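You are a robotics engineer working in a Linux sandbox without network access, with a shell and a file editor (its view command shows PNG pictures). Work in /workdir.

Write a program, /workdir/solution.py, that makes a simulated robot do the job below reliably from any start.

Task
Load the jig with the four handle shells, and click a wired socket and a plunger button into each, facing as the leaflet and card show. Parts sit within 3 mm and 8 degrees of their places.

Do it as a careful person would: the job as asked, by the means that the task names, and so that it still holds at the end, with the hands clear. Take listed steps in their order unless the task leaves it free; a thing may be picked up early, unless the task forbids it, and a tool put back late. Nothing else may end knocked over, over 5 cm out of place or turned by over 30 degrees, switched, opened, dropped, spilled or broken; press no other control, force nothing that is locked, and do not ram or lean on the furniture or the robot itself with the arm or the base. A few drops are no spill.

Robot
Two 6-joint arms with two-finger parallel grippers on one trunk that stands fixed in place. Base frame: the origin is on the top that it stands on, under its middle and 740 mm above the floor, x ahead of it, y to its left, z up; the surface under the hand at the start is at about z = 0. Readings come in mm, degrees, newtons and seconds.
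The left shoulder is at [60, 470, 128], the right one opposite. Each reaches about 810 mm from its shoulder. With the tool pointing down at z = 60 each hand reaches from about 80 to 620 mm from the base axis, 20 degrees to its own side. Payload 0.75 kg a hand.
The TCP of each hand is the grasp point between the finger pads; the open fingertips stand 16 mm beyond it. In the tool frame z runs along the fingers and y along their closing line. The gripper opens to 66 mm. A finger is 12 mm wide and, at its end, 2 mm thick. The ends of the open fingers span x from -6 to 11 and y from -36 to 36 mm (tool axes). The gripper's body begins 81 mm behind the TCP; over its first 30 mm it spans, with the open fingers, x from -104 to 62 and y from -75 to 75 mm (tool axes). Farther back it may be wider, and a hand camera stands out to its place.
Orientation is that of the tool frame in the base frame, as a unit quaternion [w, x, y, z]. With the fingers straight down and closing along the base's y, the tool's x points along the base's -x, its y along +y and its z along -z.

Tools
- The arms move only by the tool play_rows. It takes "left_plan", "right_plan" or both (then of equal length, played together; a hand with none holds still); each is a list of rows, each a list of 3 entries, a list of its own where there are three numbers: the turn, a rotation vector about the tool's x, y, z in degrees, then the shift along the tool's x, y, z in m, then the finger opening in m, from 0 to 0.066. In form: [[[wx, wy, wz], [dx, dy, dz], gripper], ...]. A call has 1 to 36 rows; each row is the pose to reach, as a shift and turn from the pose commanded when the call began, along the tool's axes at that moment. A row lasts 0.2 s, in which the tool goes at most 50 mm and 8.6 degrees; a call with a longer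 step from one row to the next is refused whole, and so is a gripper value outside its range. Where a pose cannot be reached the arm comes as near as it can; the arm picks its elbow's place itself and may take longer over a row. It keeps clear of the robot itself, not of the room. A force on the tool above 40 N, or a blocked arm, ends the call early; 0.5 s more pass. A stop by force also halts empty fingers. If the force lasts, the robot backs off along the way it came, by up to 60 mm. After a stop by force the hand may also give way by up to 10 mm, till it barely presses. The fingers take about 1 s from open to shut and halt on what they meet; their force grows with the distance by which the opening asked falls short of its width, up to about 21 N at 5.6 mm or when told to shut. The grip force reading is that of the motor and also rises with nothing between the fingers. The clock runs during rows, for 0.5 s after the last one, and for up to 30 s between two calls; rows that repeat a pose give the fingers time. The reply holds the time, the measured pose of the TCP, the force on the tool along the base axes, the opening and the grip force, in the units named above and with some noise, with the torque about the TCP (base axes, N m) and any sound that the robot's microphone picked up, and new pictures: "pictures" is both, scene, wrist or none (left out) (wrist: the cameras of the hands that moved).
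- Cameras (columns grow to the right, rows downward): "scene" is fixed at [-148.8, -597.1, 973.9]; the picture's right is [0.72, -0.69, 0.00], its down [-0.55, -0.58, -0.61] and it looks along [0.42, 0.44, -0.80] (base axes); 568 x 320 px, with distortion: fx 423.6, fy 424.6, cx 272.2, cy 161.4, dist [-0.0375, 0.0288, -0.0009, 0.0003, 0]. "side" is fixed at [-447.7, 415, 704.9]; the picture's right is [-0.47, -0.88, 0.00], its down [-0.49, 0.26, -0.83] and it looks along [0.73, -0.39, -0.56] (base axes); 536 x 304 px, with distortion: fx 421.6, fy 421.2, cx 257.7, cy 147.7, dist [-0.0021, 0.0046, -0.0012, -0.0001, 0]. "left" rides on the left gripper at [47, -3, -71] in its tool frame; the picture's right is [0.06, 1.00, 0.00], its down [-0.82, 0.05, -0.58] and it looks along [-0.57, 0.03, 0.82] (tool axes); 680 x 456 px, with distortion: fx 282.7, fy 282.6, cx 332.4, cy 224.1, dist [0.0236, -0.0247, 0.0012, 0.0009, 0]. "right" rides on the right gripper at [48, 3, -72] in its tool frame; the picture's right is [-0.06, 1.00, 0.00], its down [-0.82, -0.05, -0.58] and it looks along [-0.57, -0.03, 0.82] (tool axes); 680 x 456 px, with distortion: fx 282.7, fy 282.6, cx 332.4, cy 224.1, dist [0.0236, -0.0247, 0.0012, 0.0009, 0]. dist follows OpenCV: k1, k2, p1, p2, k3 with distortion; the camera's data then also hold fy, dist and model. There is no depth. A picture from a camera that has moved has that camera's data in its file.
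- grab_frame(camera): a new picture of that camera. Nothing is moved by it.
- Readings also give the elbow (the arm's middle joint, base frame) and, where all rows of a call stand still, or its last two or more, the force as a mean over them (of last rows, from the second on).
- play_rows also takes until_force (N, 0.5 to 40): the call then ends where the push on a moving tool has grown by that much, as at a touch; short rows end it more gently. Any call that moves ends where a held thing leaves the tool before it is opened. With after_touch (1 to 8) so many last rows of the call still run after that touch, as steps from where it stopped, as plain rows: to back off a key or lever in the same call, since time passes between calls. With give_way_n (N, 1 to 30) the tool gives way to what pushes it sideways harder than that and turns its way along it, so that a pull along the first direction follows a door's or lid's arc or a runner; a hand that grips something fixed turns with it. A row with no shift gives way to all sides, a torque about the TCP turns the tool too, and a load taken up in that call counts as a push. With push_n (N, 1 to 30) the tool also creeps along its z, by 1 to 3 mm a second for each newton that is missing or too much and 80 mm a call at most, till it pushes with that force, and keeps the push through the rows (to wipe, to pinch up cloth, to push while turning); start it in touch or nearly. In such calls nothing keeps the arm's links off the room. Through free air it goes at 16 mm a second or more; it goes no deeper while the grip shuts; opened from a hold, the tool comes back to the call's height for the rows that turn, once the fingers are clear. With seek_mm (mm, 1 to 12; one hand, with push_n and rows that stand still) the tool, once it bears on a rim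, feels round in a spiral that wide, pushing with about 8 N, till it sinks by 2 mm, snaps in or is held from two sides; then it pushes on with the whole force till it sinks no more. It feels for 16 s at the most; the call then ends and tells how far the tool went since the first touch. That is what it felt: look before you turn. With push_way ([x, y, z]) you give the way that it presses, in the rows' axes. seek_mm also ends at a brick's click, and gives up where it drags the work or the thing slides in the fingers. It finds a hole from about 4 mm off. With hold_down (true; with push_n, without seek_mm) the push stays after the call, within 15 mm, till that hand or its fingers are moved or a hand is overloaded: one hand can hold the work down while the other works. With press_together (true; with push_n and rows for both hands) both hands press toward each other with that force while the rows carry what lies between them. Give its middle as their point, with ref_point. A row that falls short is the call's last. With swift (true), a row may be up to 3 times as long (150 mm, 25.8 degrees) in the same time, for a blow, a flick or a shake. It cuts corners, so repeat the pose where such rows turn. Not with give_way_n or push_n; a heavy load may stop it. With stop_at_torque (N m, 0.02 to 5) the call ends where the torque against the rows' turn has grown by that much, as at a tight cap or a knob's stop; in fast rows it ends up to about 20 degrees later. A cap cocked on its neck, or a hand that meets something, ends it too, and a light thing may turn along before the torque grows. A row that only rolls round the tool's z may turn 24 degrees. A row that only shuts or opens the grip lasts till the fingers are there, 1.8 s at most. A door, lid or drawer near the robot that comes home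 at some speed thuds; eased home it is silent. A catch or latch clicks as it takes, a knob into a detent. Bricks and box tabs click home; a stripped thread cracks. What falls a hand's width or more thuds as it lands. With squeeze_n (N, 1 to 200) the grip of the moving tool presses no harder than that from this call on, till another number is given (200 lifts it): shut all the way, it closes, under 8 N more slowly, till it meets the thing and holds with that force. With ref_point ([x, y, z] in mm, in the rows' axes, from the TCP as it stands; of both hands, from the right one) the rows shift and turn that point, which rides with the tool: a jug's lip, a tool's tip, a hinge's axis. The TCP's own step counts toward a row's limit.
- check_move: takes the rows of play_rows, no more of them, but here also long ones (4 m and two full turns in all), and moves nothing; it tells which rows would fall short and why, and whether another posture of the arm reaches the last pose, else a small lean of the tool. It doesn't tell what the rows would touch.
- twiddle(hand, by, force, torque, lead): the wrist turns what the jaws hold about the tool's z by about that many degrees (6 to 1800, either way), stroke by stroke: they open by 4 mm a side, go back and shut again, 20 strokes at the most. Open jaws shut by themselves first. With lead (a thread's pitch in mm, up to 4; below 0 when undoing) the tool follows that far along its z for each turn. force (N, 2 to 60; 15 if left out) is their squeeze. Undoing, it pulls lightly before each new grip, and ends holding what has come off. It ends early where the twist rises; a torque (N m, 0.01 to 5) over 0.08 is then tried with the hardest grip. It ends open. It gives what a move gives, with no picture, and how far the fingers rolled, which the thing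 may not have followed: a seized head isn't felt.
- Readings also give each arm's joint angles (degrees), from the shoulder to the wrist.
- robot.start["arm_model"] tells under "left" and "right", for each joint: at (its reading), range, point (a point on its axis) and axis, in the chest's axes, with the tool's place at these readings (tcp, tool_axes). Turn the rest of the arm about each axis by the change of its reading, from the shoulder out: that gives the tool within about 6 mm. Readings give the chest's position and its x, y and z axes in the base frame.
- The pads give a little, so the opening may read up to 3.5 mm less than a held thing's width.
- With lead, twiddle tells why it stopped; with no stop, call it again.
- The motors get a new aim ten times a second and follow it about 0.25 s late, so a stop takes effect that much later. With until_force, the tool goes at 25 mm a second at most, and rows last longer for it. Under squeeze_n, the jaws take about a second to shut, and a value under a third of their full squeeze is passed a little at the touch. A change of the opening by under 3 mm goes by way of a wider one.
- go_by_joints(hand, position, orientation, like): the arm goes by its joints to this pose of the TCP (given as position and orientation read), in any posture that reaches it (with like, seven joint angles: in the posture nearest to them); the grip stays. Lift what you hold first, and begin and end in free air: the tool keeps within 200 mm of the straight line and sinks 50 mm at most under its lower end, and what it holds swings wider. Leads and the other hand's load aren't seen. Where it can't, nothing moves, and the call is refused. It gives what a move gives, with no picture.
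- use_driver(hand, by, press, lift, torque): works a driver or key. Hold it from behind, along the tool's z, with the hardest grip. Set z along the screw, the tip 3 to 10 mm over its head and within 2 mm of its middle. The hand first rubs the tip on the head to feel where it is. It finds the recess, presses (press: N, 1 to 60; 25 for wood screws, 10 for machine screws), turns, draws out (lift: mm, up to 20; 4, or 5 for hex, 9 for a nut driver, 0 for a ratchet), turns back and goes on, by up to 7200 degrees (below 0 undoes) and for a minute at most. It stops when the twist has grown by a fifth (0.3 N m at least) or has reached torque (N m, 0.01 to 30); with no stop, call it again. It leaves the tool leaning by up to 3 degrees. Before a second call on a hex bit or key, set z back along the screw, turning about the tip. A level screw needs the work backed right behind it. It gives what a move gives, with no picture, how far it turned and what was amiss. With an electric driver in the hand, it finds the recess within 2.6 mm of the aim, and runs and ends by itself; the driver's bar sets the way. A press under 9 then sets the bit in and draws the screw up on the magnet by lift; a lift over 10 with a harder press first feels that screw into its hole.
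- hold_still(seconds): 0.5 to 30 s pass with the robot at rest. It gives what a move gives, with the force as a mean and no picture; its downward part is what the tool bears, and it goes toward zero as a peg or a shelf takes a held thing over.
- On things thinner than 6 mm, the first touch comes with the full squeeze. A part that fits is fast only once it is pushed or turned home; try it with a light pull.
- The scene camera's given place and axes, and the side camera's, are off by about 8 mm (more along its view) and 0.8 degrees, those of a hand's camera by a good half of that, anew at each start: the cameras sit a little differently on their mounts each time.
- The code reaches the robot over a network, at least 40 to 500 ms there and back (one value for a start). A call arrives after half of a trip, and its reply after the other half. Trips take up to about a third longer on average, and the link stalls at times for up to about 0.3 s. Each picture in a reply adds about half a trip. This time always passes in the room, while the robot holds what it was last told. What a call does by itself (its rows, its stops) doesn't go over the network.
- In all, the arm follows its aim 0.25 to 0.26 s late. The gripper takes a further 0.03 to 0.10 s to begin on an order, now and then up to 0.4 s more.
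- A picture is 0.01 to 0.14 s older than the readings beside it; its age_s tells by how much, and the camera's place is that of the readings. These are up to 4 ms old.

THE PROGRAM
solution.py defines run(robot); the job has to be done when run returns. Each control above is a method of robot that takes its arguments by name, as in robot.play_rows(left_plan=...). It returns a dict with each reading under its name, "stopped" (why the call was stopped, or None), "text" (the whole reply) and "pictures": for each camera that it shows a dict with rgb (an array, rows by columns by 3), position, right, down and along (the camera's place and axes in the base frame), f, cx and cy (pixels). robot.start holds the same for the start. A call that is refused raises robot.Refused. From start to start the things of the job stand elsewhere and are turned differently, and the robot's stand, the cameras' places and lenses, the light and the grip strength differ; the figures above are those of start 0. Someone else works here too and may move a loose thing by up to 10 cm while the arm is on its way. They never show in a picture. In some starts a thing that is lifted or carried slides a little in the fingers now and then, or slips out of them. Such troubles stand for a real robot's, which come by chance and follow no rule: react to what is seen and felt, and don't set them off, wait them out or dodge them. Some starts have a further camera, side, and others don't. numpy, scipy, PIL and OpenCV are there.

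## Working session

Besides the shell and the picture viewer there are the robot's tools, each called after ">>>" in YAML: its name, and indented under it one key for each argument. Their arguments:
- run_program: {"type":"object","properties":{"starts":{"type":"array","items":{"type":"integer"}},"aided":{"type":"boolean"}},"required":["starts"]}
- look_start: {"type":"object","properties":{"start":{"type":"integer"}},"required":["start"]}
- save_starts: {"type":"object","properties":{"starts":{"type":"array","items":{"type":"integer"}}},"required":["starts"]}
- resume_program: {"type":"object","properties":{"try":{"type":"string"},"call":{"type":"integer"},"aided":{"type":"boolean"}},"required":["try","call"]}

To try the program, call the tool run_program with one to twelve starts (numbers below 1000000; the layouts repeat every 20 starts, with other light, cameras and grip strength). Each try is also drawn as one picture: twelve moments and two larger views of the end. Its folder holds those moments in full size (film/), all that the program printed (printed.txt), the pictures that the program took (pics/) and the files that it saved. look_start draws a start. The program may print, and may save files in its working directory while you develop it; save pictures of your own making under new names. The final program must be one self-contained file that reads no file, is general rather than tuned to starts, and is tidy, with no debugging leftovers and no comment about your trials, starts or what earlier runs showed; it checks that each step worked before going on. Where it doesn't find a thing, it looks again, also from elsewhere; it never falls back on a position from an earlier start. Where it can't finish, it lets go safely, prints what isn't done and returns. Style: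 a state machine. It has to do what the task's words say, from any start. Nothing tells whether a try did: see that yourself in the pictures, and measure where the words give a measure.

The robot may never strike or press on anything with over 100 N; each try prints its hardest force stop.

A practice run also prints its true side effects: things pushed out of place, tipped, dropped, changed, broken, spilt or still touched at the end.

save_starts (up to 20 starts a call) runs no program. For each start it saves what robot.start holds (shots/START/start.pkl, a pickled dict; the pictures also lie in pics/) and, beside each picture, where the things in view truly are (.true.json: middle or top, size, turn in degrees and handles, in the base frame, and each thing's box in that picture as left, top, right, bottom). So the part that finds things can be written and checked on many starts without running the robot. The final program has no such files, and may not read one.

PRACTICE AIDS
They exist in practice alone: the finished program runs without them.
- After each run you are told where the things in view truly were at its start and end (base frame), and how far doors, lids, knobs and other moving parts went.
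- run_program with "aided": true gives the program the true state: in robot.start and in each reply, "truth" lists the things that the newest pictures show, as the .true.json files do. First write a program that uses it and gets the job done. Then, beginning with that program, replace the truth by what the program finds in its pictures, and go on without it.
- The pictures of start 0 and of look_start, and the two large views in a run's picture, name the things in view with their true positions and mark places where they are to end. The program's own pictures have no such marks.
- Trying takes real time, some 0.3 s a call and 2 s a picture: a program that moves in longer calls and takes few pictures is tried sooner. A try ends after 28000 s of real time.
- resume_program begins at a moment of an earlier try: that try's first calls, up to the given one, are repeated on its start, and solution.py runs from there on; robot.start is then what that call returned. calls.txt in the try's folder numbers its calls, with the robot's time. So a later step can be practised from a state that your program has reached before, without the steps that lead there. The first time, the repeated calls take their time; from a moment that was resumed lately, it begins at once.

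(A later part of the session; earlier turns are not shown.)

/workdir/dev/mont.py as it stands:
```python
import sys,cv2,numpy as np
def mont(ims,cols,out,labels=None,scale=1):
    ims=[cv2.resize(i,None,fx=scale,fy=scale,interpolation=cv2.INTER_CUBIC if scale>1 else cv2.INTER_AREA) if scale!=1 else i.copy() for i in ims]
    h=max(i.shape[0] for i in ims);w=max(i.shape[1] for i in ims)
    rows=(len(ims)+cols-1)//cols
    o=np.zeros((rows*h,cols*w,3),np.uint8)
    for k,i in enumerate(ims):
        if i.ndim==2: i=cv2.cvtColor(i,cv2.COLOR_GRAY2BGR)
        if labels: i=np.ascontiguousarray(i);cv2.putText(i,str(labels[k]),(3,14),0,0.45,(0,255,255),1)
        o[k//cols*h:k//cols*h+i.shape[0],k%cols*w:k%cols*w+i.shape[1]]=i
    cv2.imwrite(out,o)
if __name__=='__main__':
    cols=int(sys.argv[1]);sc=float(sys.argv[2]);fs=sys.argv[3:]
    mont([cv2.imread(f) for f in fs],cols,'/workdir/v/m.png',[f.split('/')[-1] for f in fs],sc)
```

```bash
cd /workdir && cat src/c_vision.py src/d_arm.py
```

```text
# --------------------------------------------------------------------------- pictures

class View:
    """A picture with its camera. For a hand camera, pose follows the calibration."""

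    def __init__(self, picture, arm=None, opening=None):
        self.rgb = picture["rgb"]
        self.image = cv2.GaussianBlur(self.rgb.astype(np.float32), (0, 0), 0.6)
        self.focal = np.array([picture["f"], picture.get("fy", picture["f"])])
        self.middle = np.array([picture["cx"], picture["cy"]]) - 0.5
        self.lens = np.array(picture.get("dist", np.zeros(5)), float)
        self.pose = frame(picture["position"], [picture[k] for k in ("right", "down", "along")])
        self.arm, self.opening, self.tints = arm, opening, {}
        self.free = np.zeros(self.rgb.shape[:2], np.uint8)
        self.free[3:-3, 3:-3] = 1
        if arm is not None:
            self.joints = arm.inverse(self.pose @ inv(arm.told_mount))
            self.update()

    def update(self):
        self.pose = self.arm.tool_at(self.joints) @ self.arm.mount
        self.free[3:-3, 3:-3] = 1
        covered = np.zeros_like(self.free)
        for solid in (finger(self.opening, -42), box(-60, 22, 2, 60, -62, -42) + self.opening / 2 * Y):
            for corners in (solid, mirrored(solid)):
                inside = apply(inv(self.arm.mount), corners)
                pixels = inside[:, :2] / np.maximum(inside[:, 2:], 3) * self.focal + self.middle
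                cv2.fillConvexPoly(covered, cv2.convexHull(pixels.round().astype(np.int32)), 1)
        self.free[cv2.dilate(covered, np.ones((7, 7), np.uint8)) > 0] = 0

    def placed(self, pose):
        """The same picture with the camera's pose given in another frame."""
        other = copy.copy(self)
        other.pose = pose
        return other

    @property
    def eye(self):
        return self.pose[:3, 3]

    def project(self, inside):
        """Pixels of points given in the camera's own frame."""
        depth = np.maximum(inside[..., 2], 1e-3)
        x, y = inside[..., 0] / depth, inside[..., 1] / depth
        k1, k2, p1, p2 = self.lens[:4]
        r = np.minimum(x * x + y * y, 2.6)
        gain = 1 + k1 * r + k2 * r * r
        bent = np.stack([x * gain + 2 * p1 * x * y + p2 * (r + 2 * x * x),
                         y * gain + 2 * p2 * x * y + p1 * (r + 2 * y * y)], -1)
        return np.clip(bent * self.focal + self.middle, -9000, 9000)

    def pixels(self, points):
        return self.project(apply(inv(self.pose), points))

    def rays(self, pixels):
        matrix = np.r_[np.c_[np.diag(self.focal), self.middle], [Z]]
        flat = cv2.undistortPoints(np.array(pixels, float).reshape(-1, 1, 2), matrix, self.lens)
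        return unit(np.c_[flat[:, 0], np.ones(len(flat))] @ self.pose[:3, :3].T)

    def on_level(self, pixels, z):
        rays = self.rays(pixels)
        return self.eye + rays * ((z - self.eye[2]) / np.minimum(rays[:, 2:], -1e-3))

    def shows(self, pixels):
        return lookup(self.free, pixels) > 0

    def without(self, things, margin=2):
        """The same picture with these things masked out."""
        other, covered = copy.copy(self), np.zeros_like(self.free)
        for thing in things:
            inside = apply(inv(self.pose) @ thing.pose, thing.body.skin(25.0))
            pixels = self.project(inside[inside[:, 2] > 0.4 * norm(inside[:, :2])])
            if len(pixels):
                cv2.fillConvexPoly(covered, cv2.convexHull(pixels.round().astype(np.int32)), 1)
        other.free = self.free * (cv2.dilate(covered, np.ones((2 * margin + 1,) * 2, np.uint8)) == 0)
        return other

    def tint(self, name):
        """A map from 0 to 1 of how much each pixel looks like the named stuff."""
        if name not in self.tints:
            self.tints[name] = tint_map(self.image, name).astype(np.float32)
        return self.tints[name]


def ramp(values, low, high):
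    return np.clip((values - low) / (high - low), 0, 1)


def bumps(image, size):
    """What is narrower than size and brighter than its surroundings."""
    return cv2.morphologyEx(image, cv2.MORPH_TOPHAT, np.ones((size, size), np.uint8))


def tint_map(image, name):
    red, green, blue = np.moveaxis(image, -1, 0)
    violet = cv2.GaussianBlur((red + blue) / 2 - green, (0, 0), 0.7)
    if name == "red":
        return ramp(bumps(np.maximum(red - np.maximum(green, blue), -4), 13), 5, 25)
    if name == "purple":
        return ramp(violet / (green + 30), -0.1, 0.0) * 0.3 + ramp(violet / (green + 30), 0.02, 0.08) * 0.7
    if name == "lead":
        apart = cv2.distanceTransform((tint_map(image, "red") < 0.45).astype(np.uint8), cv2.DIST_L2, 3)
        return 1 / (1 + apart / 3)
    if name == "speck":
        return ramp(bumps(np.maximum(violet, -10), 21), 3, 18)
    if name == "spot":
        return ramp(bumps(np.maximum(cv2.GaussianBlur(violet, (0, 0), 0.7), -12), 61), 2, 8)
    table = ramp(violet / (green + 12), -0.06, -0.12)
    light = green / np.average(green, weights=table + 1e-3)
    return {"table": table, "pale": (1 - table) * ramp(light, 0.8, 1.1), "dark": ramp(light, 0.72, 0.55),
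            "black": ramp(light, 0.5, 0.25)}[name]


def lookup(image, pixels):
    """Nearest-pixel values; beyond the border the border's."""
    columns = np.clip(pixels[..., 0] + 0.5, 0, image.shape[1] - 1).astype(int)
    rows = np.clip(pixels[..., 1] + 0.5, 0, image.shape[0] - 1).astype(int)
    return image[rows, columns]


def sample(image, pixels):
    """Interpolated values at a two-dimensional array of pixels."""
    return cv2.remap(image, pixels.astype(np.float32), None, cv2.INTER_LINEAR,
                     borderMode=cv2.BORDER_REPLICATE)


class Edges:
    """Points on the edges of a body that a view should show.

    screens are (body, pose) pairs that may hide some of them.
    """

    def __init__(self, body, pose, view, screens=(), step=4.0):
        to_camera = inv(view.pose) @ pose
        eye = inv(to_camera)[:3, 3]
        facing = np.einsum("ekd,ed->ek", body.normals, eye - body.ends[:, 0]) > 0
        sharp = (body.normals[:, 0] * body.normals[:, 1]).sum(1) < 0.6
        inside = apply(to_camera, body.ends)
        which = np.nonzero(((facing[:, 0] != facing[:, 1]) | (facing.all(1) & sharp))
                           & (inside[..., 2] > 8).any(1))[0]
        ends = view.project(inside[which])
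        lengths = np.minimum(norm(ends[:, 0] - ends[:, 1]), 150 * step) / step
        counts = np.maximum(lengths.round().astype(int), 1)
        share = (np.arange(counts.sum()) - np.repeat(counts.cumsum() - counts, counts) + 0.5)
        share /= np.repeat(counts, counts)
        edge, self.weights = np.repeat(which, counts), np.repeat(lengths / counts, counts)
        self.along = body.ends[edge, 1] - body.ends[edge, 0]
        self.points = body.ends[edge, 0] + self.along * share[:, None]
        self.outward = body.normals[edge].sum(1)
        self.pixels = view.project(apply(to_camera, self.points))
        self.keep(view.shows(self.pixels) & (self.weights > 0.1))

        distance, rays = norm(self.points - eye), unit(self.points - eye)
        across = unit(np.cross(self.along, rays))
        across *= np.where((across * self.outward).sum(1) < 0, -1, 1)[:, None]
        ahead = view.project(apply(to_camera, self.points + 0.01 * unit(self.along))) - self.pixels
        aside = view.project(apply(to_camera, self.points + 0.01 * across)) - self.pixels
        self.normals = unit(ahead[:, ::-1] * [-1, 1])
        self.normals *= np.sign((self.normals * aside).sum(1))[:, None]
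        probes = unit(np.vstack([rays - across * 0.001, rays + across * 0.003, rays]))
        depth, solid, normal = [a.reshape(3, len(rays), *a.shape[1:]) for a in body.cast(eye, probes)]
        self.inner, self.outer = np.where(solid[:2] < 0, OPEN_AIR, body.materials[solid[:2]])
        depth = np.minimum(depth, 1e4)
        self.brink = depth[1] - distance > 2
        real = (self.inner != self.outer) | self.brink | ((normal[0] * normal[1]).sum(1) < 0.75)
        real &= (depth[2] > distance - 0.2) & (solid[0] >= 0)
        for screen, place in screens:
            to_screen = inv(place) @ pose
            hidden = screen.cast(apply(to_screen, eye), probes @ to_screen[:3, :3].T)[0]
            real &= hidden.reshape(3, -1)[[0, 2]].min(0) > distance - 0.3
        self.keep(real)

    def keep(self, which):
        for name, values in list(vars(self).items()):
            setattr(self, name, values[which])
        return self

    def signatures(self):
        """The colour step that is expected from the outer to the inner side of each point."""
        bold = np.isin(self.outer, (BLACK, RED)) & (self.inner != RED)
        steps = np.where(bold[:, None], -SIGNATURES[self.outer], SIGNATURES[self.inner])
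        return steps * (self.inner != self.outer)[:, None]

    def search(self, view, reach):
        """How far along its normal each point's edge is seen, and how strong that edge is."""
        if len(self.pixels) == 0:
            return np.zeros(0), np.zeros(0)
        offsets = np.arange(-reach - 1.25, reach + 1.3, 0.5)
        line = self.pixels[:, None] + self.normals[:, None] * offsets[:, None]
        side = self.normals[:, None, ::-1] * [-1, 1]
        colours = sum(sample(view.image, line + k * side) for k in (-1, 0, 1)) / 3
        steps, offsets = colours[:, :-3] - colours[:, 3:], (offsets[:-3] + offsets[3:]) / 2
        strength = norm(steps) / np.sqrt(3)
        low, mid, high = strength[:, :-2], strength[:, 1:-1], strength[:, 2:]
        right_way = np.einsum("nkc,nc->nk", steps[:, 1:-1], self.signatures()) >= 0
        peaks = np.where((mid >= low) & (mid >= high) & right_way, mid, 0)
        best = (np.sqrt(peaks) * np.exp(-0.5 * (offsets[1:-1] / reach) ** 2)).argmax(1)
        at = np.arange(len(best)), best
        fine = (low[at] - high[at]) / (2 * np.minimum(low[at] - 2 * mid[at] + high[at], -1e-6))
        return offsets[1:-1][best] + 0.5 * np.clip(fine, -1, 1), peaks[at]


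class Fit:
    """Fits a body's pose to the edges in some views.

    prior is (pose, spreads along and about the body's axes); select thins out the edges.
    The result is in pose, score (the share of edges found in place), count and information.
    """

    def __init__(self, body, pose, views, reaches=(6, 4, 2.5, 1.5), prior=None, screens=(),
                 select=None, step=4.0, slack=0.6):
        self.pose, self.score, self.count = pose, 0.0, 0.0
        self.information = np.zeros((6, 6))
        self.views, self.slack = views, slack
        self.anchor, spreads = prior or (pose, (30, 30, 30, 30, 30, 30))
        self.stiffness = 1 / np.array(spreads, float) ** 2
        self.drifts = np.zeros((len(views), 2))
        for reach in reaches:
            matches = []
            for view, drift in zip(views, self.drifts):
                edges = Edges(body, self.pose, view, screens, step)
                if select is not None:
                    edges.keep(select(edges))
                edges.pixels = edges.pixels + drift
                offsets, edges.strength = edges.search(view, reach)
                edges.targets = edges.pixels + edges.normals * offsets[:, None]
                matches.append(edges)
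            self.count = sum(edges.weights.sum() for edges in matches)
            if self.count < 4:
                self.score = 0.0
                return
            for _ in range(3):
                self.improve(matches, max(reach / 4, 0.45))

    def merit(self):
        """Edges that are found count for the fit, and those that are missed against it."""
        return (self.score - 0.35) * self.count

    def improve(self, matches, scale):
        """One robust Gauss-Newton step. Each view may drift a little in its picture."""
        size = 6 + 2 * len(self.views)
        hessian, gradient, found = np.zeros((size, size)), np.zeros(size), 0.0
        for index, (view, edges) in enumerate(zip(self.views, matches)):
            to_camera = inv(view.pose) @ self.pose
            inside = apply(to_camera, edges.points)
            misses = ((view.project(inside) + self.drifts[index] - edges.targets)
                      * edges.normals).sum(1)
            pull = np.c_[edges.normals, -(edges.normals * inside[:, :2]).sum(1) / inside[:, 2]]
            pull = (pull * view.focal[0] / inside[:, 2:]) @ to_camera[:3, :3]
            rows = np.zeros((len(misses), size))
            rows[:, :3], rows[:, 3:6] = pull, np.radians(np.cross(edges.points, pull))
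            rows[:, 6 + 2 * index:8 + 2 * index] = edges.normals
            trust = edges.weights * edges.strength ** 2 / (edges.strength ** 2 + 7 ** 2)
            found += (trust * np.exp(-0.5 * (misses / 0.7) ** 2)).sum()
            weights = trust / (1 + (misses / scale) ** 2) ** 2 / scale ** 2
            hessian += rows.T @ (rows * weights[:, None])
            gradient += rows.T @ (weights * misses)
        self.score, self.information = found / self.count, hessian[:6, :6].copy()
        springs = np.r_[self.stiffness, np.full(size - 6, self.slack ** -2)]
        stretch = np.r_[twist_of(inv(self.anchor) @ self.pose), self.drifts.ravel()]
        change = -np.linalg.solve(hessian + np.diag(springs), gradient + springs * stretch)
        self.pose = self.pose @ nudge(change[:6])
        self.drifts += change[6:].reshape(-1, 2)


# --------------------------------------------------------------------------- arms

DOWN = turn(Y, 180)
LINK_TO_TOOL = turn(Y, 90)
WIDE = 66.0


def pointing(yaw, pitch=0.0, roll=0.0):
    """Tool attitudes: fingers down, closing along y at yaw 0; pitch raises the camera."""
    return turn(Z, yaw) @ DOWN @ turn(Y, pitch) @ turn(X, roll)


class Trouble(Exception):
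    """A step did not work; the state machine decides how to go on."""


class Arm:
    """One arm. Joints are azimuth, shoulder, elbow, forearm roll, wrist pitch and spin."""

    LOWEST = np.array([-172, -170, 15, -110, 15, -172.0])
    HIGHEST = np.array([172, -11, 160, 110, 122, 172.0])

    def __init__(self, robot, side):
        self.robot, self.side = robot, side
        start = robot.start
        model = start["arm_model"][side]
        points = np.array(model["point"]) + start["chest position"]
        tool = frame(np.add(model["tcp"], start["chest position"]), model["tool_axes"])
        self.shoulder = points[1]
        self.links = norm(np.diff([points[1], points[3], points[5], tool[:3, 3]], axis=0))
        self.sign = np.sign(self.shoulder[1])
        self.told_mount = inv(tool) @ View(start["pictures"][side]).pose
        self.mount, self.errors, self.base = self.told_mount, np.zeros(6), np.eye(4)
        # Where friction leaves each joint, from its command, after a move down or up.
        self.lags = np.array([[0.25, 1.7, 0.45, -0.25, 0.5, 0.5], [-0.12, -0.5, -0.7, -0.4, -0.1, -0.1]])
        self.command, self.heading = self.inverse(tool), np.zeros(6)
        self.opening = WIDE
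        self.read(start)

    def chain(self, joints):
        """Poses of the elbow, the wrist and the tool."""
        q = np.moveaxis(joints, -1, 0)
        elbow = move(*self.shoulder) @ turn(Z, q[0]) @ turn(Y, q[1]) @ move(self.links[0])
        wrist = elbow @ turn(Y, q[2]) @ move(self.links[1]) @ turn(X, q[3]) @ turn(Y, q[4])
        return elbow, wrist, wrist @ move(self.links[2]) @ turn(X, q[5]) @ LINK_TO_TOOL

    def inverse(self, tools):
        upper, fore, hand = self.links
        out = tools[..., :3, 3] - hand * tools[..., :3, 2] - self.shoulder
        azimuth = np.degrees(np.arctan2(out[..., 1], out[..., 0]))
        cosine = (norm(out) ** 2 - upper ** 2 - fore ** 2) / (2 * upper * fore)
        bend = np.arccos(np.clip(cosine, -1, 1))
        raised = np.arctan2(out[..., 2], norm(out[..., :2]))
        raised += np.arctan2(fore * np.sin(bend), upper + fore * np.cos(bend))
        rest = turn(Y, np.degrees(raised - bend)) @ turn(Z, -azimuth) @ tools @ LINK_TO_TOOL.T
        wrist = [np.arctan2(rest[..., 1, 0], -rest[..., 2, 0]),
                 np.arccos(np.clip(rest[..., 0, 0], -1, 1)),
                 np.arctan2(rest[..., 0, 1], rest[..., 0, 2])]
        return np.stack([azimuth, *np.degrees([-raised, bend, *wrist])], -1)

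    def tool_at(self, joints):
        """Where the tool truly is at these joint readings."""
        return self.base @ self.chain(joints + self.errors)[2]

    def joints_for(self, tools):
        return self.inverse(inv(self.base) @ tools) - self.errors

    def room(self, joints):
        """Degrees to the nearest limit; the elbow may not lean out, where a wall can be."""
        azimuth, shoulder = np.radians(joints[..., 0]), np.radians(joints[..., 1])
        lean = np.degrees(self.sign * np.cos(shoulder) * np.sin(azimuth))
        return np.minimum(np.minimum(joints - self.LOWEST, self.HIGHEST - joints).min(-1),
                          2 * (6.5 - lean))

    @property
    def tool(self):
        return self.tool_at(self.joints)

    def read(self, reply):
        w, x, y, z = reply[self.side + "_orientation"]
        axes = Rotation.from_quat([x, y, z, w]).as_matrix().T
        self.joints = self.inverse(frame(reply[self.side + "_position"], axes))
        self.width = reply[self.side + "_grip_width"]
        self.reply = reply

    def rows_through(self, commands, widest=100):
        """As many of the commands as one call can take, as rows."""
        poses = self.chain(np.vstack([self.command, commands[:34]]))[2]
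        twists = twist_of(inv(poses[0]) @ poses[1:])
        for before, turned in zip(twists[:, 3:], twists[1:, 3:]):
            if norm(turned - 360 * unit(turned) - before) < norm(turned - before):
                turned -= 360 * unit(turned)
        twists = twists[np.cumsum(norm(twists[:, 3:]) > widest) == 0]
        return [[t[3:].tolist(), (t[:3] / 1000).tolist(), self.opening / 1000] for t in twists]

    def subdivide(self, commands, stride):
        """Joint commands from the present one through the given ones, one row apart."""
        knots = np.vstack([self.command, commands])
        lengths = np.abs(np.diff(knots, axis=0)).max(1) + 1e-6
        marks = np.r_[0, lengths.cumsum()]
        fine = np.union1d(marks, np.arange(0, marks[-1], 0.5))
        dense = np.stack([np.interp(fine, marks, column) for column in knots.T], 1)
        poses = self.chain(dense)[2]
        steps = twist_of(inv(poses[:-1]) @ poses[1:])
        effort = np.r_[0, np.maximum(norm(steps[:, :3]) / stride, norm(steps[:, 3:]) / 6.5).cumsum()]
        effort += np.arange(len(effort)) * 1e-9
        stops = np.linspace(0, effort[-1], int(effort[-1]) + 2)[1:]
        return np.stack([np.interp(stops, effort, column) for column in dense.T], 1)

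    def play(self, commands, stride=40.0, rest=1, picture=False, **options):
        """Send joint commands as they are. Returns the text of all replies."""
        commands, heard = self.subdivide(commands, stride), ""
        while len(commands):
            rows = self.rows_through(commands)
            reached, commands = commands[len(rows) - 1], commands[len(rows):]
            last = len(commands) == 0
            if last:
                rows += [rows[-1]] * min(rest, 36 - len(rows))
            self.read(self.robot.play_rows(**{self.side + "_plan": rows}, **options,
                                           pictures="wrist" if picture and last else "none"))
            self.command, heard = reached, heard + self.reply["text"]
            if self.reply["stopped"] or np.abs(self.joints - reached).max() > 9:
                self.command, self.heading = self.joints, np.zeros(6)
                raise Trouble(f"the {self.side} arm was stopped: {self.reply['stopped']}")
        return heard

    def can_follow(self, path):
        """Ask the robot whether it would meet itself on this joint path."""
        commands = self.subdivide(path, 40.0)
        commands = commands[np.linspace(0, len(commands) - 1, min(len(commands), 34)).astype(int)]
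        answer = self.robot.check_move(**{self.side + "_plan": self.rows_through(commands, 260)})
        return "fall short" not in answer["text"]

    def follow(self, path, learn=True, **options):
        """Move through joint readings, commanding each joint ahead by its friction lag."""
        commands, command, here = [], self.command, self.joints
        heading, run = self.heading.copy(), np.zeros(6)
        for joints in np.atleast_2d(path):
            step = joints - here
            moving = np.abs(step) > np.where(step * heading > 0, 0.025, 0.07)
            run = np.where(moving, np.where(step * heading > 0, run, 0) + np.abs(step), run)
            heading = np.where(moving, np.sign(step), heading)
            command = np.where(moving, joints - np.where(heading > 0, *self.lags[::-1]), command)
            here = np.where(moving, joints, here)
            commands.append(command)
        self.heading = heading
        heard = self.play(np.array(commands), **options)
        if learn:
            way, each = (heading > 0).astype(int), np.arange(6)
            surprise = self.joints - self.command - self.lags[way, each]
            self.lags[way, each] += np.clip(surprise, -0.6, 0.6) * 0.6 * (run > 0)
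        return heard

    def glide(self, goal, **options):
        """Move the tool along a straight line."""
        here = self.tool
        gap = twist_of(inv(here) @ goal)
        shares = np.linspace(0, 1, int(max(norm(gap[:3]) / 6, norm(gap[3:]) / 3)) + 2)[1:]
        path = self.joints_for(here @ nudge(gap * shares[:, None]))
        if self.room(path[-1]) < -2 or np.abs(np.diff(path, axis=0, prepend=[self.joints])).max() > 30:
            raise Trouble(f"a pose is out of the {self.side} arm's reach")
        return self.follow(path, **options)

    def settle(self, goal, across=0.4, height=0.8, tries=5):
        """Correct until the fingertips are at the goal."""
        for _ in range(tries):
            miss = apply(self.tool, TIP) - apply(goal, TIP)
            if norm(miss[:2]) < across and abs(miss[2]) < height:
                break
            self.glide(goal)

    def grip(self, opening, **options):
        self.opening = float(np.clip(opening, 0, WIDE))
        return self.play(self.command, rest=6, **options)

    def photograph(self):
        self.play(self.command, picture=True)
        return View(self.reply["pictures"][self.side], self, self.width)
```

```bash
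cd /workdir && cat src/e_rig.py src/f_site.py
```

```text
# --------------------------------------------------------------------------- calibration

def jig_edges(edges):
    """The blocks against the plate, and the rim of the plate's top."""
    rim = (edges.inner == WHITE) & (edges.outer == OPEN_AIR) & (edges.points[:, 2] > -0.01)
    return rim | ((edges.inner == BLACK) & (edges.outer != BLACK))


def finger_edges(edges):
    return (edges.outer == OPEN_AIR) & (edges.points[:, 2] > -14)


def top_view(view, image, z, area, scale):
    """An image resampled on the level z; rows run along x and columns along y."""
    xs, ys = np.meshgrid(np.arange(*area[:2], 4 * scale) + 1.5 * scale,
                         np.arange(*area[2:], 4 * scale) + 1.5 * scale, indexing="ij")
    pixels = view.pixels(np.stack([xs, ys, np.full(xs.shape, z)], -1)).astype(np.float32)
    pixels = cv2.resize(pixels, None, fx=4, fy=4)
    return sample(image, pixels), view.shows(pixels)


def stencil(solids, values, yaw, scale, radius):
    """Solids drawn from above with the given values, to be matched against a top view."""
    half = int(radius / scale)
    image = np.zeros((2 * half + 1, 2 * half + 1), np.float32)
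    for corners, value in zip(solids, values):
        flat = apply(turn(Z, yaw), corners)[:, 1::-1] / scale + half
        cv2.fillConvexPoly(image, cv2.convexHull((flat * 16).astype(np.int32)), value, shift=4)
    return image


def correlate(image, kernel):
    return cv2.filter2D(image, -1, kernel, borderType=cv2.BORDER_CONSTANT)


def peaks_of(scores, radius, count):
    """Indices of the best local maxima in a stack of score maps, as (layer, row, column)."""
    best = scores.max(0)
    rows, columns = np.nonzero((best == ndimage.maximum_filter(best, 2 * radius + 1)) & (best > 0))
    order = np.argsort(-best[rows, columns])[:count]
    return [(scores[:, r, c].argmax(), r, c) for r, c in zip(rows[order], columns[order])]


class Rig:
    """Works out the joints' reading errors, the cameras' mounts and the jig's pose."""

    # For each arm: six joints, the camera's shift and turn, and the shift of the arm's base.
    SPREADS = np.array([0.5, 0.2, 0.2, 3, 3, 3, 5, 5, 5, 0.6, 0.6, 0.6, 3, 3, 0.5])

    def __init__(self, arms):
        self.arms, self.sightings = arms, []
        self.values, self.jig = np.zeros(33), None

    def sightings_of(self, arm):
        return sum(s[0] is arm and s[1] is not None for s in self.sightings)

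    def add(self, view, fit, joints, noise):
        """Keep a fit made in the camera's frame; noise is how well the arm's model can hold."""
        axes, origin = fit.pose[:3, :3].T, fit.pose[:3, 3]
        carry = np.kron(np.eye(2), axes)
        carry[:3, 3:] = axes @ np.radians(np.cross(np.eye(3), origin)).T
        spread = inv(fit.information / 4 + 1e-4 * np.eye(6))
        spread += carry @ np.diag(np.repeat(noise, 3) ** 2) @ carry.T
        self.sightings.append((view.arm, joints, inv(fit.pose), np.linalg.cholesky(inv(spread)).T))
        self.solve()

    def misfits(self, values):
        jigs = move(values[:, 0], values[:, 1], PLATE_TOP) @ turn(Z, values[:, 2])
        result = []
        for arm, joints, unseen, weights in self.sightings:
            own = values[:, 3:].reshape(-1, 2, 15)[:, self.arms.index(arm)]
            thing = np.eye(4)
            if joints is not None:
                thing = inv(move(*own[:, 12:].T) @ arm.chain(joints + own[:, :6])[2]) @ jigs
            result.append(twist_of(unseen @ inv(arm.told_mount @ nudge(own[:, 6:12])) @ thing)
                          @ weights.T)
        return np.stack(result, 1)

    def solve(self):
        springs = np.r_[np.full(3, 1e-6), np.tile(self.SPREADS, 2) ** -2]
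        for _ in range(3):
            misfits = self.misfits(self.values + np.eye(34, 33, -1) * 1e-3)
            trust = (1 + (misfits[0] ** 2).sum(1) / 40) ** -0.5
            misfits = (misfits * trust[:, None]).reshape(34, -1)
            slopes = (misfits[1:] - misfits[0]) / 1e-3
            self.values -= np.linalg.solve(slopes @ slopes.T + np.diag(springs),
                                           slopes @ misfits[0] + springs * self.values)
        for arm, own in zip(self.arms, self.values[3:].reshape(2, 15)):
            arm.errors, arm.base = own[:6].copy(), move(*own[12:])
            arm.mount = arm.told_mount @ nudge(own[6:12])
        if self.jig is not None:
            self.jig = move(*self.values[:2], PLATE_TOP) @ turn(Z, self.values[2])

    def see_fingers(self, view):
        bare = view.placed(np.eye(4))
        bare.free = np.pad(np.ones_like(view.free)[3:-3, 3:-3], 3)
        body, fits = fingers(view.opening), []
        for depth in (-6, 0, 6):
            pose = self.best_shift(body, move(z=depth) @ inv(view.arm.mount), bare, finger_edges, 32)
            fits.append(Fit(body, pose, [bare], (12, 8, 5, 3, 2), (pose, (5, 5, 5, 0.7, 0.7, 0.7)),
                            select=finger_edges, slack=0.01))
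        fit = max(fits, key=Fit.merit)
        if fit.score > 0.72:
            self.add(view, fit, None, (0.1, 0.15))
        return fit

    @staticmethod
    def best_shift(body, pose, view, select, reach):
        """Shift a pose across the picture to where its edges fit best."""
        edges = Edges(body, pose, view, step=8)
        edges.keep(select(edges))
        if len(edges.pixels) < 10:
            return pose
        grey = np.log(cv2.GaussianBlur(view.image.mean(2), (0, 0), 1.5) + 20)
        shifts = np.stack(combinations(*[np.arange(-reach, reach + 1, 2)] * 2), 1)
        at = edges.pixels + shifts[:, None]
        steps = sample(grey, at - 2.5 * edges.normals) - sample(grey, at + 2.5 * edges.normals)
        best = shifts[(np.clip(steps * edges.signatures().sum(1), -1, 1) @ edges.weights).argmax()]
        depth = np.median(apply(pose, edges.points)[:, 2])
        return move(*(best / view.focal * depth)) @ pose

    def fit_jig(self, view, jig, reach, screens=()):
        bare, pose = view.placed(np.eye(4)), inv(view.pose) @ jig
        screens = [(body, inv(view.pose) @ place) for body, place in screens]
        if reach > 4:
            pose = self.best_shift(JIG, pose, bare, jig_edges, reach)
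        return Fit(JIG, pose, [bare], (10, 7, 5, 3, 2) if reach > 4 else (4, 2.5, 2), screens=screens,
                   select=jig_edges, step=6, slack=0.01)

    def search_jig(self, view):
        """Fits of the jig from the best matches of its dark blocks in a top view."""
        area, scale, yaws = (0, 600, -400, 400), 3, np.arange(-45, 46, 5)
        grey, shown = top_view(view, view.image.min(2), PLATE_TOP + 4, area, scale)
        plate = ndimage.grey_closing(grey, 9)
        marks = np.where(shown, (plate - grey) * plate / 255, 0).astype(np.float32)
        solids = [corners for corners, _ in JIG.solids]
        kernels = [stencil(solids, [-0.15] + [1.0] * 32, yaw, scale, 175) for yaw in yaws]
        scores = np.array([correlate(cv2.GaussianBlur(marks, (0, 0), 1.2), k) for k in kernels])
        return [self.fit_jig(view, move(area[0] + r * scale, area[2] + c * scale, PLATE_TOP)
                             @ turn(Z, yaws[k]), 10) for k, r, c in peaks_of(scores, 8, 5)]

    def see_jig(self, view, screens=()):
        view.update()
        known = self.sightings_of(view.arm)
        if self.jig is None:
            fit = max(self.search_jig(view), key=Fit.merit, default=None)
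            if fit is None:
                return None
            # The nests repeat, so the fit has to beat those that lie one nest aside.
            fits = [self.fit_jig(view, view.pose @ fit.pose @ move(y=y), 4) for y in (-72, 0, 72)]
            second, fit = sorted(fits, key=Fit.merit)[1:]
            if fit.score < 0.55 or fit.merit() < second.merit() + 25:
                return None
            self.jig = view.pose @ fit.pose
            self.values[:3] = *self.jig[:2, 3], yaw_of(self.jig)
        else:
            fit = self.fit_jig(view, self.jig, 4 if known > 3 else 32, screens)
            if fit.score < 0.5 or fit.count < (80 if known else 150):
                return None
        self.add(view, fit, view.joints, (0.25, 0.07))
        return fit


# --------------------------------------------------------------------------- free space

class Thing:
    """A body at a place."""

    def __init__(self, body, pose):
        self.body, self.pose = body, pose

    @property
    def centre(self):
        return apply(self.pose, self.body.centre)


class Relief:
    """The heights of things over the table, on a grid of 1 mm."""

    CORNER, SIZE = np.array([-320, -700]), np.array([1200, 1400])

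    def __init__(self, things):
        self.grown = {}
        fine, coarse = np.zeros((2, *self.SIZE), np.float32)
        for thing in things:
            large = thing.body.corners[:, 2].max() > 60
            points = apply(thing.pose, thing.body.skin(5.0 if large else 1.0))
            np.maximum.at(coarse if large else fine, self.cells(points), points[:, 2])
        self.heights = np.maximum(fine, cv2.dilate(coarse, np.ones((7, 7), np.uint8)))

    def cells(self, points):
        cells = np.clip(points[..., :2] - self.CORNER + 0.5, 0, self.SIZE - 1).astype(np.int32)
        return cells[..., 0], cells[..., 1]

    def height(self, points, margin=1):
        """The greatest height within the margin around each point."""
        if margin not in self.grown:
            disc = cv2.getStructuringElement(cv2.MORPH_ELLIPSE, (2 * margin + 1,) * 2)
            self.grown[margin] = cv2.dilate(self.heights, disc)
        return self.grown[margin][self.cells(points)]

    def gap(self, poses, points, margin):
        """For each pose, the least height of the points over what lies below them."""
        gaps = []
        for some in np.array_split(poses.reshape(-1, 4, 4), poses.size * len(points) // 4000000 + 1):
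            placed = apply(some, points)
            gaps.append((placed[..., 2] - self.height(placed, margin)).min(-1))
        return np.concatenate(gaps).reshape(poses.shape[:-2])

    def bulk_gap(self, tools):
        """Room around the hand's body, to the things below, the robot's post and the walls."""
        placed = apply(tools, BULK[::3])
        to_post = norm(placed - (placed @ POST_AXIS)[..., None] * POST_AXIS).min(-1) - 40
        to_wall = 560 - np.abs(placed[..., 1]).max(-1)
        return np.min([self.gap(tools, BULK, 14) - 6, to_post, to_wall], 0)

    def in_sight(self, eyes, target, spare):
        """Whether a point can be seen from each eye, apart from what is within spare of it."""
        lines = target + unit(eyes - target)[..., None, :] * np.arange(spare, 330, 3)[:, None]
        beyond = norm(lines - target) > norm(eyes - target)[..., None]
        return (beyond | (lines[..., 2] > self.height(lines))).all(-1)


class Pilot:
    """Moves the arms through free space, one at a time."""

    def __init__(self, arms):
        self.arms, self.barred, self.parked = arms, [], set()

    def ease(self, arm, tools):
        """1 where the arm is comfortable at these poses, below 0 where it can't take them."""
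        joints = arm.joints_for(tools)
        ease = np.minimum(np.minimum(arm.room(joints) / 12, (joints[..., 2] - 17) / 22), 1)
        for owner, pose in self.barred:
            near = (norm(tools[..., :3, 3] - pose[:3, 3]) < 30) & (angle_between(tools, pose) < 20)
            ease = np.where(near & (owner is arm), -1, ease)
        return ease

    @staticmethod
    def rise(arm, tool, height):
        """Joints on the way up until the fingertips are at the height, drawn in where needed."""
        lift = max(height - apply(tool, TIP)[2], 0)
        inward = unit((arm.shoulder - tool[:3, 3]) * [1, 1, 0])
        shares = np.linspace(0, 1, int(lift / 20) + 2)[:, None]
        for pull in (0, 15, 40, 80, 130):
            path = arm.joints_for(move(*(shares * lift * Z + shares ** 2 * pull * inward).T) @ tool)
            if arm.room(path[-1]) > 3:
                break
        return path

    def route(self, arm, goal, relief, load):
        """A joint path up, across and down that keeps clear of everything."""
        cloud = np.vstack([finger_cloud(round(max(arm.width, arm.opening)))[::3], load])
        for height in (70, 100, 150, 220, 300, 380):
            up, down = self.rise(arm, arm.tool, height), self.rise(arm, goal, height)[::-1]
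            across = np.linspace(up[-1], down[0], int(np.abs(down[0] - up[-1]).max() / 2) + 2)
            tools = arm.tool_at(np.vstack([up[1:], across, down[:-1]]))
            if (relief.gap(arm.tool_at(across), cloud, 14).min() > 14
                    and relief.bulk_gap(tools).min() > min(0, relief.bulk_gap(arm.tool) - 2)):
                return np.vstack([up[1:], down])
        return None

    def travel(self, arm, goal, relief, load=np.zeros((0, 3)), onward=None):
        """Take the tool to the goal; onward is a pose that it has to reach from there."""
        for other in self.arms:
            if other is not arm:
                self.park(other, relief)
        self.go(arm, goal, relief, load, onward)

    def go(self, arm, goal, relief, load=np.zeros((0, 3)), onward=None):
        path = self.route(arm, goal, relief, load)
        beyond = np.zeros((0, 6)) if onward is None else arm.joints_for(onward)
        if path is None or not arm.can_follow(np.vstack([path, beyond])):
            self.barred.append((arm, goal if onward is None else onward))
            raise Trouble(f"the {arm.side} arm has no free way to a pose")
        self.parked.discard(arm)
        arm.follow(path, rest=2)

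    def park(self, arm, relief):
        if arm not in self.parked:
            self.go(arm, move(330, arm.sign * 440, 250) @ pointing(0), relief)
            self.parked.add(arm)

    def viewpoint(self, target, distance, relief, earlier=(), arms=None, spare=14):
        """The best arm and tool pose to look at a point, from another side than the earlier eyes."""
        yaws, pitches = combinations(np.arange(-180, 180, 15), [-25, -12, 0, 12, 25, 38])
        attitudes, best = pointing(yaws, pitches), (-np.inf, None, None)
        for arm in arms or self.arms:
            sight = apply(arm.mount, distance * np.array([0, -0.26, 0.966]))
            tools = move(*(target - apply(attitudes, sight)).T) @ attitudes
            eyes = apply(tools, arm.mount[:3, 3])
            slant = np.degrees(np.arccos(unit(eyes - target)[:, 2]))
            ease = self.ease(arm, tools)
            score = ease - np.abs(slant - 30) / 40 + relief.in_sight(eyes, target, spare) * 2
            score -= np.abs(arm.joints_for(tools) - arm.joints).max(1) / 600
            for eye in earlier:
                apart = np.degrees(np.arccos(np.clip(unit(eyes - target) @ unit(eye - target), -1, 1)))
                score -= np.maximum(50 - apart, 0) / 20
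            free = (relief.gap(tools, finger_cloud(WIDE)[::3], 14) > 8) & (relief.bulk_gap(tools) > 4)
            score[~free | (ease < 0)] = -np.inf
            if score.max() > best[0]:
                best = score.max(), arm, tools[score.argmax()]
        if best[1] is None:
            raise Trouble("a place can't be looked at")
        return best[1:]
```

```bash
cd /workdir && cat src/g_find.py dev/rec.py dev/lib.py dev/c1.py
```

```text
# --------------------------------------------------------------------------- finding things

TABLE = (-200, 800, -600, 600)


def fuse(views, image_of, z, scale, area=TABLE):
    """The mean over the views of an image that each gives, resampled on the level z."""
    total, count = 0, 0.7
    for view in views:
        values, shown = top_view(view, image_of(view), z, area, scale)
        total, count = total + values * shown, count + shown
    return (total / count).astype(np.float32)


def matches(chart, solids, values, yaws, scale, count):
    """Level poses at which a stencil best matches a chart of the table."""
    radius = norm(np.vstack(solids)[:, :2]).max()
    scores = np.array([correlate(chart, stencil(solids, values, yaw, scale, radius)) for yaw in yaws])
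    return [move(TABLE[0] + row * scale, TABLE[2] + column * scale) @ turn(Z, yaws[layer])
            for layer, row, column in peaks_of(scores, int(24 / scale), count)]


def find_fixture(body, tint, views):
    """The tray, the parts block or one of the boards, each of which stands on the table."""
    width, depth, height = body.corners.max(0)
    board = height > 100
    back = 70 - depth if board else depth
    solids = [box(-width - 16, width + 16, -depth - 16, back + 16 * (not board), 0, 0),
              box(-width, width, -depth, back, 0, 0)]
    chart = fuse(views, lambda view: view.tint(tint) - view.tint("table"), 0 if board else 8, 4)

    def outline(edges):
        on_face = np.abs(edges.points @ [0, 1, -153 / 265] + depth) < 1
        return (edges.outer == OPEN_AIR) & (on_face if board else edges.points[:, 2] < 17)

    fits = [Fit(body, pose, views, (9, 6, 4, 2.5), (pose, (20, 20, 0.1, 0.05, 0.05, 5)),
                select=outline, step=12, slack=1.0)
            for pose in matches(chart, solids, [-1.5, 1], np.arange(-138, -41, 3), 4, 6)]
    return max(fits, key=lambda fit: fit.score * np.sqrt(fit.count), default=None)


class Kind:
    """What a sort of part looks like.

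    marks are (tint, points, weight), the leading one first; attitudes are those it may rest in,
    give or take sway; twins are the turns that leave it looking nearly the same.
    """

    name = body = sign = marks = attitudes = None
    twins, sway, blur, step = [np.eye(4)], (14, 14, 14), 2.0, 2.5

    @staticmethod
    def select(edges):
        return edges.weights > 0

    def likeness(self, poses, views, ground):
        """How well the pictures have the part's colours where each pose would put them."""
        result = -0.12 * np.minimum(np.abs(ground.gap(poses, self.body.feet, 0)) / 5, 1)
        for tint, points, weight in self.marks:
            placed = apply(poses, points)
            for view in views:
                pixels = view.pixels(placed)
                values = ((lookup(view.tint(tint), pixels) - 0.4) * view.shows(pixels)).mean(-1)
                if tint == self.marks[0][0]:
                    # A part that is seen end on explains less of the picture.
                    rays = unit(placed[..., 0, :] - view.eye)[..., None, :]
                    across = norm(np.cross(placed - placed.mean(-2, keepdims=True), rays))
                    values *= (across ** 2).mean(-1) ** 0.5 / norm(points.std(0))
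                result = result + weight * values / len(views) / 0.6
        return result

    def hints(self, views, area=TABLE, count=12):
        """Points at which the pictures agree best on a patch of the part's tint."""
        scale, levels = self.blur * 0.75, np.arange(3, 45, 2 * self.blur)
        charts = [fuse(views, lambda view: view.tint(self.sign), z, scale, area) for z in levels]
        scores = np.array([cv2.GaussianBlur(c, (0, 0), 1.3) - cv2.GaussianBlur(c, (0, 0), 5) for c in charts])
        return [np.array([area[0] + row * scale, area[2] + column * scale, levels[layer]])
                for layer, row, column in peaks_of(scores, 4, count)]

    def climb(self, hint, views, ground):
        """Poses near a hint, climbed at random toward the best likeness."""
        random, points = np.random.default_rng(0), self.marks[0][1]
        middle, size = points.mean(0), points.std(0).max()
        anchors = (points[random.integers(len(points), size=12000)] - middle) * random.random((12000, 1)) ** 0.5
        poses = (move(*(hint + random.normal(size=(12000, 3)) * self.blur * 0.6).T)
                 @ np.resize(self.attitudes, (12000, 4, 4)) @ move(*-anchors.T))
        scores = self.likeness(poses @ move(*-middle), views, ground)
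        for keep, spread in zip((200, 120, 80, 60, 40, 30, 24, 16), 0.72 ** np.arange(8)):
            poses = poses[np.argsort(-scores)[:keep]]
            steps = random.normal(size=(keep, 50, 6)) * spread * np.r_[np.full(3, size * 0.2), self.sway]
            steps[:, 0] = 0
            trials = poses[:, None] @ nudge(steps)
            scores = self.likeness(trials @ move(*-middle), views, ground)
            poses, scores = trials[np.arange(keep), scores.argmax(1)], scores.max(1)
        distinct = []
        for pose in poses[np.argsort(-scores)]:
            if all(angle_between(pose, other) > 8 for other in distinct):
                distinct.append(pose)
        return np.array(distinct) @ move(*-middle)

    def fit(self, pose, views, screens=(), spreads=(3, 3, 3, 10, 10, 10), reaches=(4, 2.5, 1.5)):
        return Fit(self.body, pose, views, reaches, (pose, spreads), screens, self.select, self.step)

    def identify(self, hint, views, ground, screens=()):
        """The best fit of the part near a hint."""
        around = hint + box(-1, 1, -1, 1, -0.3, 0.3) * self.blur * 3
        shown = [view.shows(view.pixels(around)).mean() * ground.in_sight(view.eye, hint, 30)
                 / norm(view.eye - hint) for view in views]
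        views = [views[index] for index in np.argsort(shown)[:-6:-1] if shown[index] > 0]
        if not views:
            return None
        fits = [self.fit(seed, views, screens) for seed in self.climb(hint, views, ground)[:6]]
        for _ in range(2):
            best = max(fits, key=Fit.merit)
            fits += [self.fit(best.pose @ twin, views, screens) for twin in self.twins]
        best = max(fits, key=Fit.merit)
        best.likeness = self.likeness(best.pose, views, ground)
        best.fits = fits
        return best


class Shell(Kind):
    name, body, sign = "handle shell", SHELL, "purple"
    marks = [("purple", SHELL.skin(16.0)[::4] * [0.98, 0.96, 0.96], 1.0)]
    attitudes = turn(Z, np.arange(0, 360, 6))
    twins, sway, blur, step = turn(Z, [0, 180]), (6, 4, 8), 10.0, 5.0

    @staticmethod
    def select(edges):
        return (edges.outward[:, 2] > 0.5) & (edges.points[:, 2] > 4)


class Socket(Kind):
    name, body, sign = "wired socket", SOCKET, "red"
    marks = [("lead", np.vstack([LEAD[1:], (LEAD[1:] + LEAD[:-1]) / 2]), 0.7),
             ("black", box(-2, 2, -5.5, 5.5, 5, 9.5), 0.15), ("pale", PLUG + 0.8 * np.eye(3), 0.15)]
    attitudes = nudge(np.c_[np.zeros((12000, 3)), Rotation.random(12000, 0).as_rotvec(degrees=True)])


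class Button(Kind):
    name, body, sign = "plunger button", BUTTON, "speck"
    marks = [("spot", np.vstack([prism(arc(0, 0, 3.9, 0, 315, 8), *ends) for ends in ((0.5, 18.6), (6, 13))]), 1.0)]
    attitudes = np.concatenate([turn(Z, np.arange(0, 360, 10)) @ turn(X, tip) for tip in (0, 90)])
    twins = np.concatenate([end @ turn(Z, np.arange(0, 360, 45))
                            for end in (np.eye(4), move(z=19.15) @ turn(X, 180))])
    sway = (6, 6, 6)

import pickle, time, traceback
class Rec:
    def __init__(s,robot): s._r=robot;s.start=robot.start;s.Refused=robot.Refused;s.log=[];s.f=open('dev.txt','w')
    def __getattr__(s,name):
        def call(**k):
            try: r=getattr(s._r,name)(**k)
            except s.Refused as e:
                s.log.append((name,k,e.args));s.say('REFUSED',name,e);raise
            s.log.append((name,k,{**r,'pictures':{c:{a:b for a,b in p.items() if a!='rgb'} for c,p in (r.get('pictures') or {}).items()}} if isinstance(r,dict) else r))
            return r
        return call
    def say(s,*a): print('[%d]'%len(s.log),*a,file=s.f,flush=True)
    def close(s): pickle.dump((s.start,s.log,getattr(s,'extra',None)),open('log.pkl','wb'))
np.set_printoptions(suppress=True,precision=2,linewidth=170)
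_run=run
def run(robot):
    global say
    r=Rec(robot);say=r.say
    try: _run(r)
    except Exception: traceback.print_exc()
    finally: r.close()
import sys,glob,pickle,os,time
sys.path.insert(0,'/workdir/dev')
from mont import mont
for f in sorted(glob.glob('/workdir/src/[a-y]_*.py')): exec(compile(open(f).read(),f,'exec'),globals())
np.set_printoptions(suppress=True,precision=2,linewidth=170)
OUT='/workdir/v/m.png'
class Fake:
    class Refused(Exception): pass
    def __init__(s,start): s.start=start
def draw(view,uvs=(),c=None,r=None,k=2,gam=1,mask=False):
    im=view.rgb[:,:,::-1].copy();x0=y0=0
    if mask: im[view.free==0]=im[view.free==0]//2+np.array([0,0,90],np.uint8)
    if c is not None:
        x0,y0=int(c[0]-r),int(c[1]-r);im=cv2.warpAffine(im,np.float32([[1,0,-x0],[0,1,-y0]]),(2*r,2*r))
    im=cv2.resize((255*(im/255.)**gam).astype(np.uint8),None,fx=k,fy=k,interpolation=cv2.INTER_CUBIC)
    for uv,col in zip(uvs,[(0,255,255),(0,0,255),(255,255,0),(255,0,255),(0,255,0)]*9):
        for u in np.reshape(uv,(-1,2)): cv2.circle(im,tuple((((u-[x0,y0]+.5)*k-.5)*8).round().astype(int).tolist()),4,col,-1,cv2.LINE_AA,3)
    return im
def load(run):
    d=sorted(glob.glob(f'/workdir/runs/{run}*'))[-1];start,log,extra=pickle.load(open(d+'/log.pkl','rb'))
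    files=sorted(f for f in glob.glob(d+'/pics/*.png') if not os.path.basename(f).startswith('000'))
    n=0
    for name,k,r in log:
        if isinstance(r,dict):
            for c in r['pictures']: r['pictures'][c]['file']=files[n];assert c in files[n][-10:],(c,files[n]);n+=1
    return start,log,extra
def withrgb(p): return {**p,'rgb':cv2.imread(p['file'])[:,:,::-1].copy()}
def restored(run):
    start,values=pickle.load(open('/workdir/dev/st7.pkl','rb'));arms=[Arm(Fake(start),s) for s in ('left','right')];rig=Rig(arms)
    for a,own in zip(arms,values[3:].reshape(2,15)): a.errors,a.base=own[:6].copy(),move(*own[12:]);a.mount=a.told_mount@nudge(own[6:12])
    rig.jig=move(*values[:2],10)@turn(Z,values[2])
    d=sorted(glob.glob(f'/workdir/runs/{run}*'))[-1];s,log,tags=pickle.load(open(d+'/log.pkl','rb'))
    files=sorted(f for f in glob.glob(d+'/pics/*.png'))[-len(tags):];V=[]
    for (i,side,tag),f in zip(tags,files):
        r=log[i][2];v=View(withrgb({**r['pictures'][side],'file':f}),arms[side=='right'],r[side+'_grip_width']);v.tag=tag;V.append(v)
    return arms,rig,V
shell_sel=lambda e:(e.outward[:,2]>.5)&(e.points[:,2]>4)
STATIONS = [(320, 340, 250, -90, 15), (360, 460, 250, -90, 0), (440, 380, 250, 180, 30), (360, 180, 250, 150, 30),
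            (280, 60, 250, 150, 15), (320, 60, 250, 30, 30), (40, 180, 250, 0, 30), (-40, 180, 250, 30, 0)]
def run(robot):
    arms=[Arm(robot,s) for s in ('left','right')];rig=Rig(arms);pilot=Pilot(arms);robot.extra=tags=[];truth={}
    def note(r):
        for t in r.get('truth') or []: truth[t['name'],tuple(t['centre'])]=t
    def snap(a,tag):
        v=a.photograph();tags.append((len(robot.log)-1,a.side,tag));note(a.reply);return v
    note(robot.start)
    fixed=[Thing(POST_FOOT,move())]+[Thing(ARM_FOOT,move(*a.shoulder[:2])) for a in arms];relief=Relief(fixed);V=[]
    for a in arms: rig.see_fingers(View(robot.start['pictures'][a.side],a,a.width))
    for a in arms:
        for k,(x,y,z,yaw,pitch) in enumerate(STATIONS):
            try: pilot.travel(a,move(x,a.sign*y,z)@pointing(a.sign*yaw,pitch),relief)
            except Trouble as e: say(k,str(e)[:200],robot.log[-1][2]['text'][:300]);continue
            if k==0: a.grip(14);rig.see_fingers(snap(a,'fing'));a.grip(66)
            V.append(snap(a,'survey'))
            if k in (3,5): rig.see_fingers(V[-1])
    todo=V
    for k in range(3): todo=[v for v in todo if rig.see_jig(v) is None]
    say(rig.values,[rig.sightings_of(a) for a in arms])
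    things=fixed+[Thing(JIG,rig.jig)];parts=[]
    for t in truth.values():
        B={'leaflet':LEAFLET,'detail card':CARD,'narrow foam tray':TRAY,'long parts block':BLOCK,'handle shell':SHELL}.get(t['name'])
        if B: things.append(Thing(B,move(*t['centre'])@turn(Z,t['yaw'])@move(*-B.centre)))
        if t['name'][0] in 'wp' or (B is SHELL and t['tilt']>5): parts.append(t)
    tags.append(('truth',list(truth.values())));relief=Relief(things)
    odd=lambda t:(t['tilt'] not in (0,29))*2+(t['centre'][2]>11)
    for t in sorted(sorted(parts,key=odd)[-5:],key=lambda t:-t['centre'][1]):
        eyes=[];who=None;c=np.array(t['centre']);c[2]=max(c[2],7)
        for k in range(2):
            try:
                a,g=pilot.viewpoint(c,200 if t['name'][0]=='h' else 145,relief,eyes,who,45 if t['name'][0]=='h' else 14);who=[a];pilot.travel(a,g,relief);eyes.append(snap(a,t).eye)
            except Trouble as e: say(t['name'],c,e,robot.log[-1][2]['text'][:300])
    for a in arms: pilot.park(a,relief)
```

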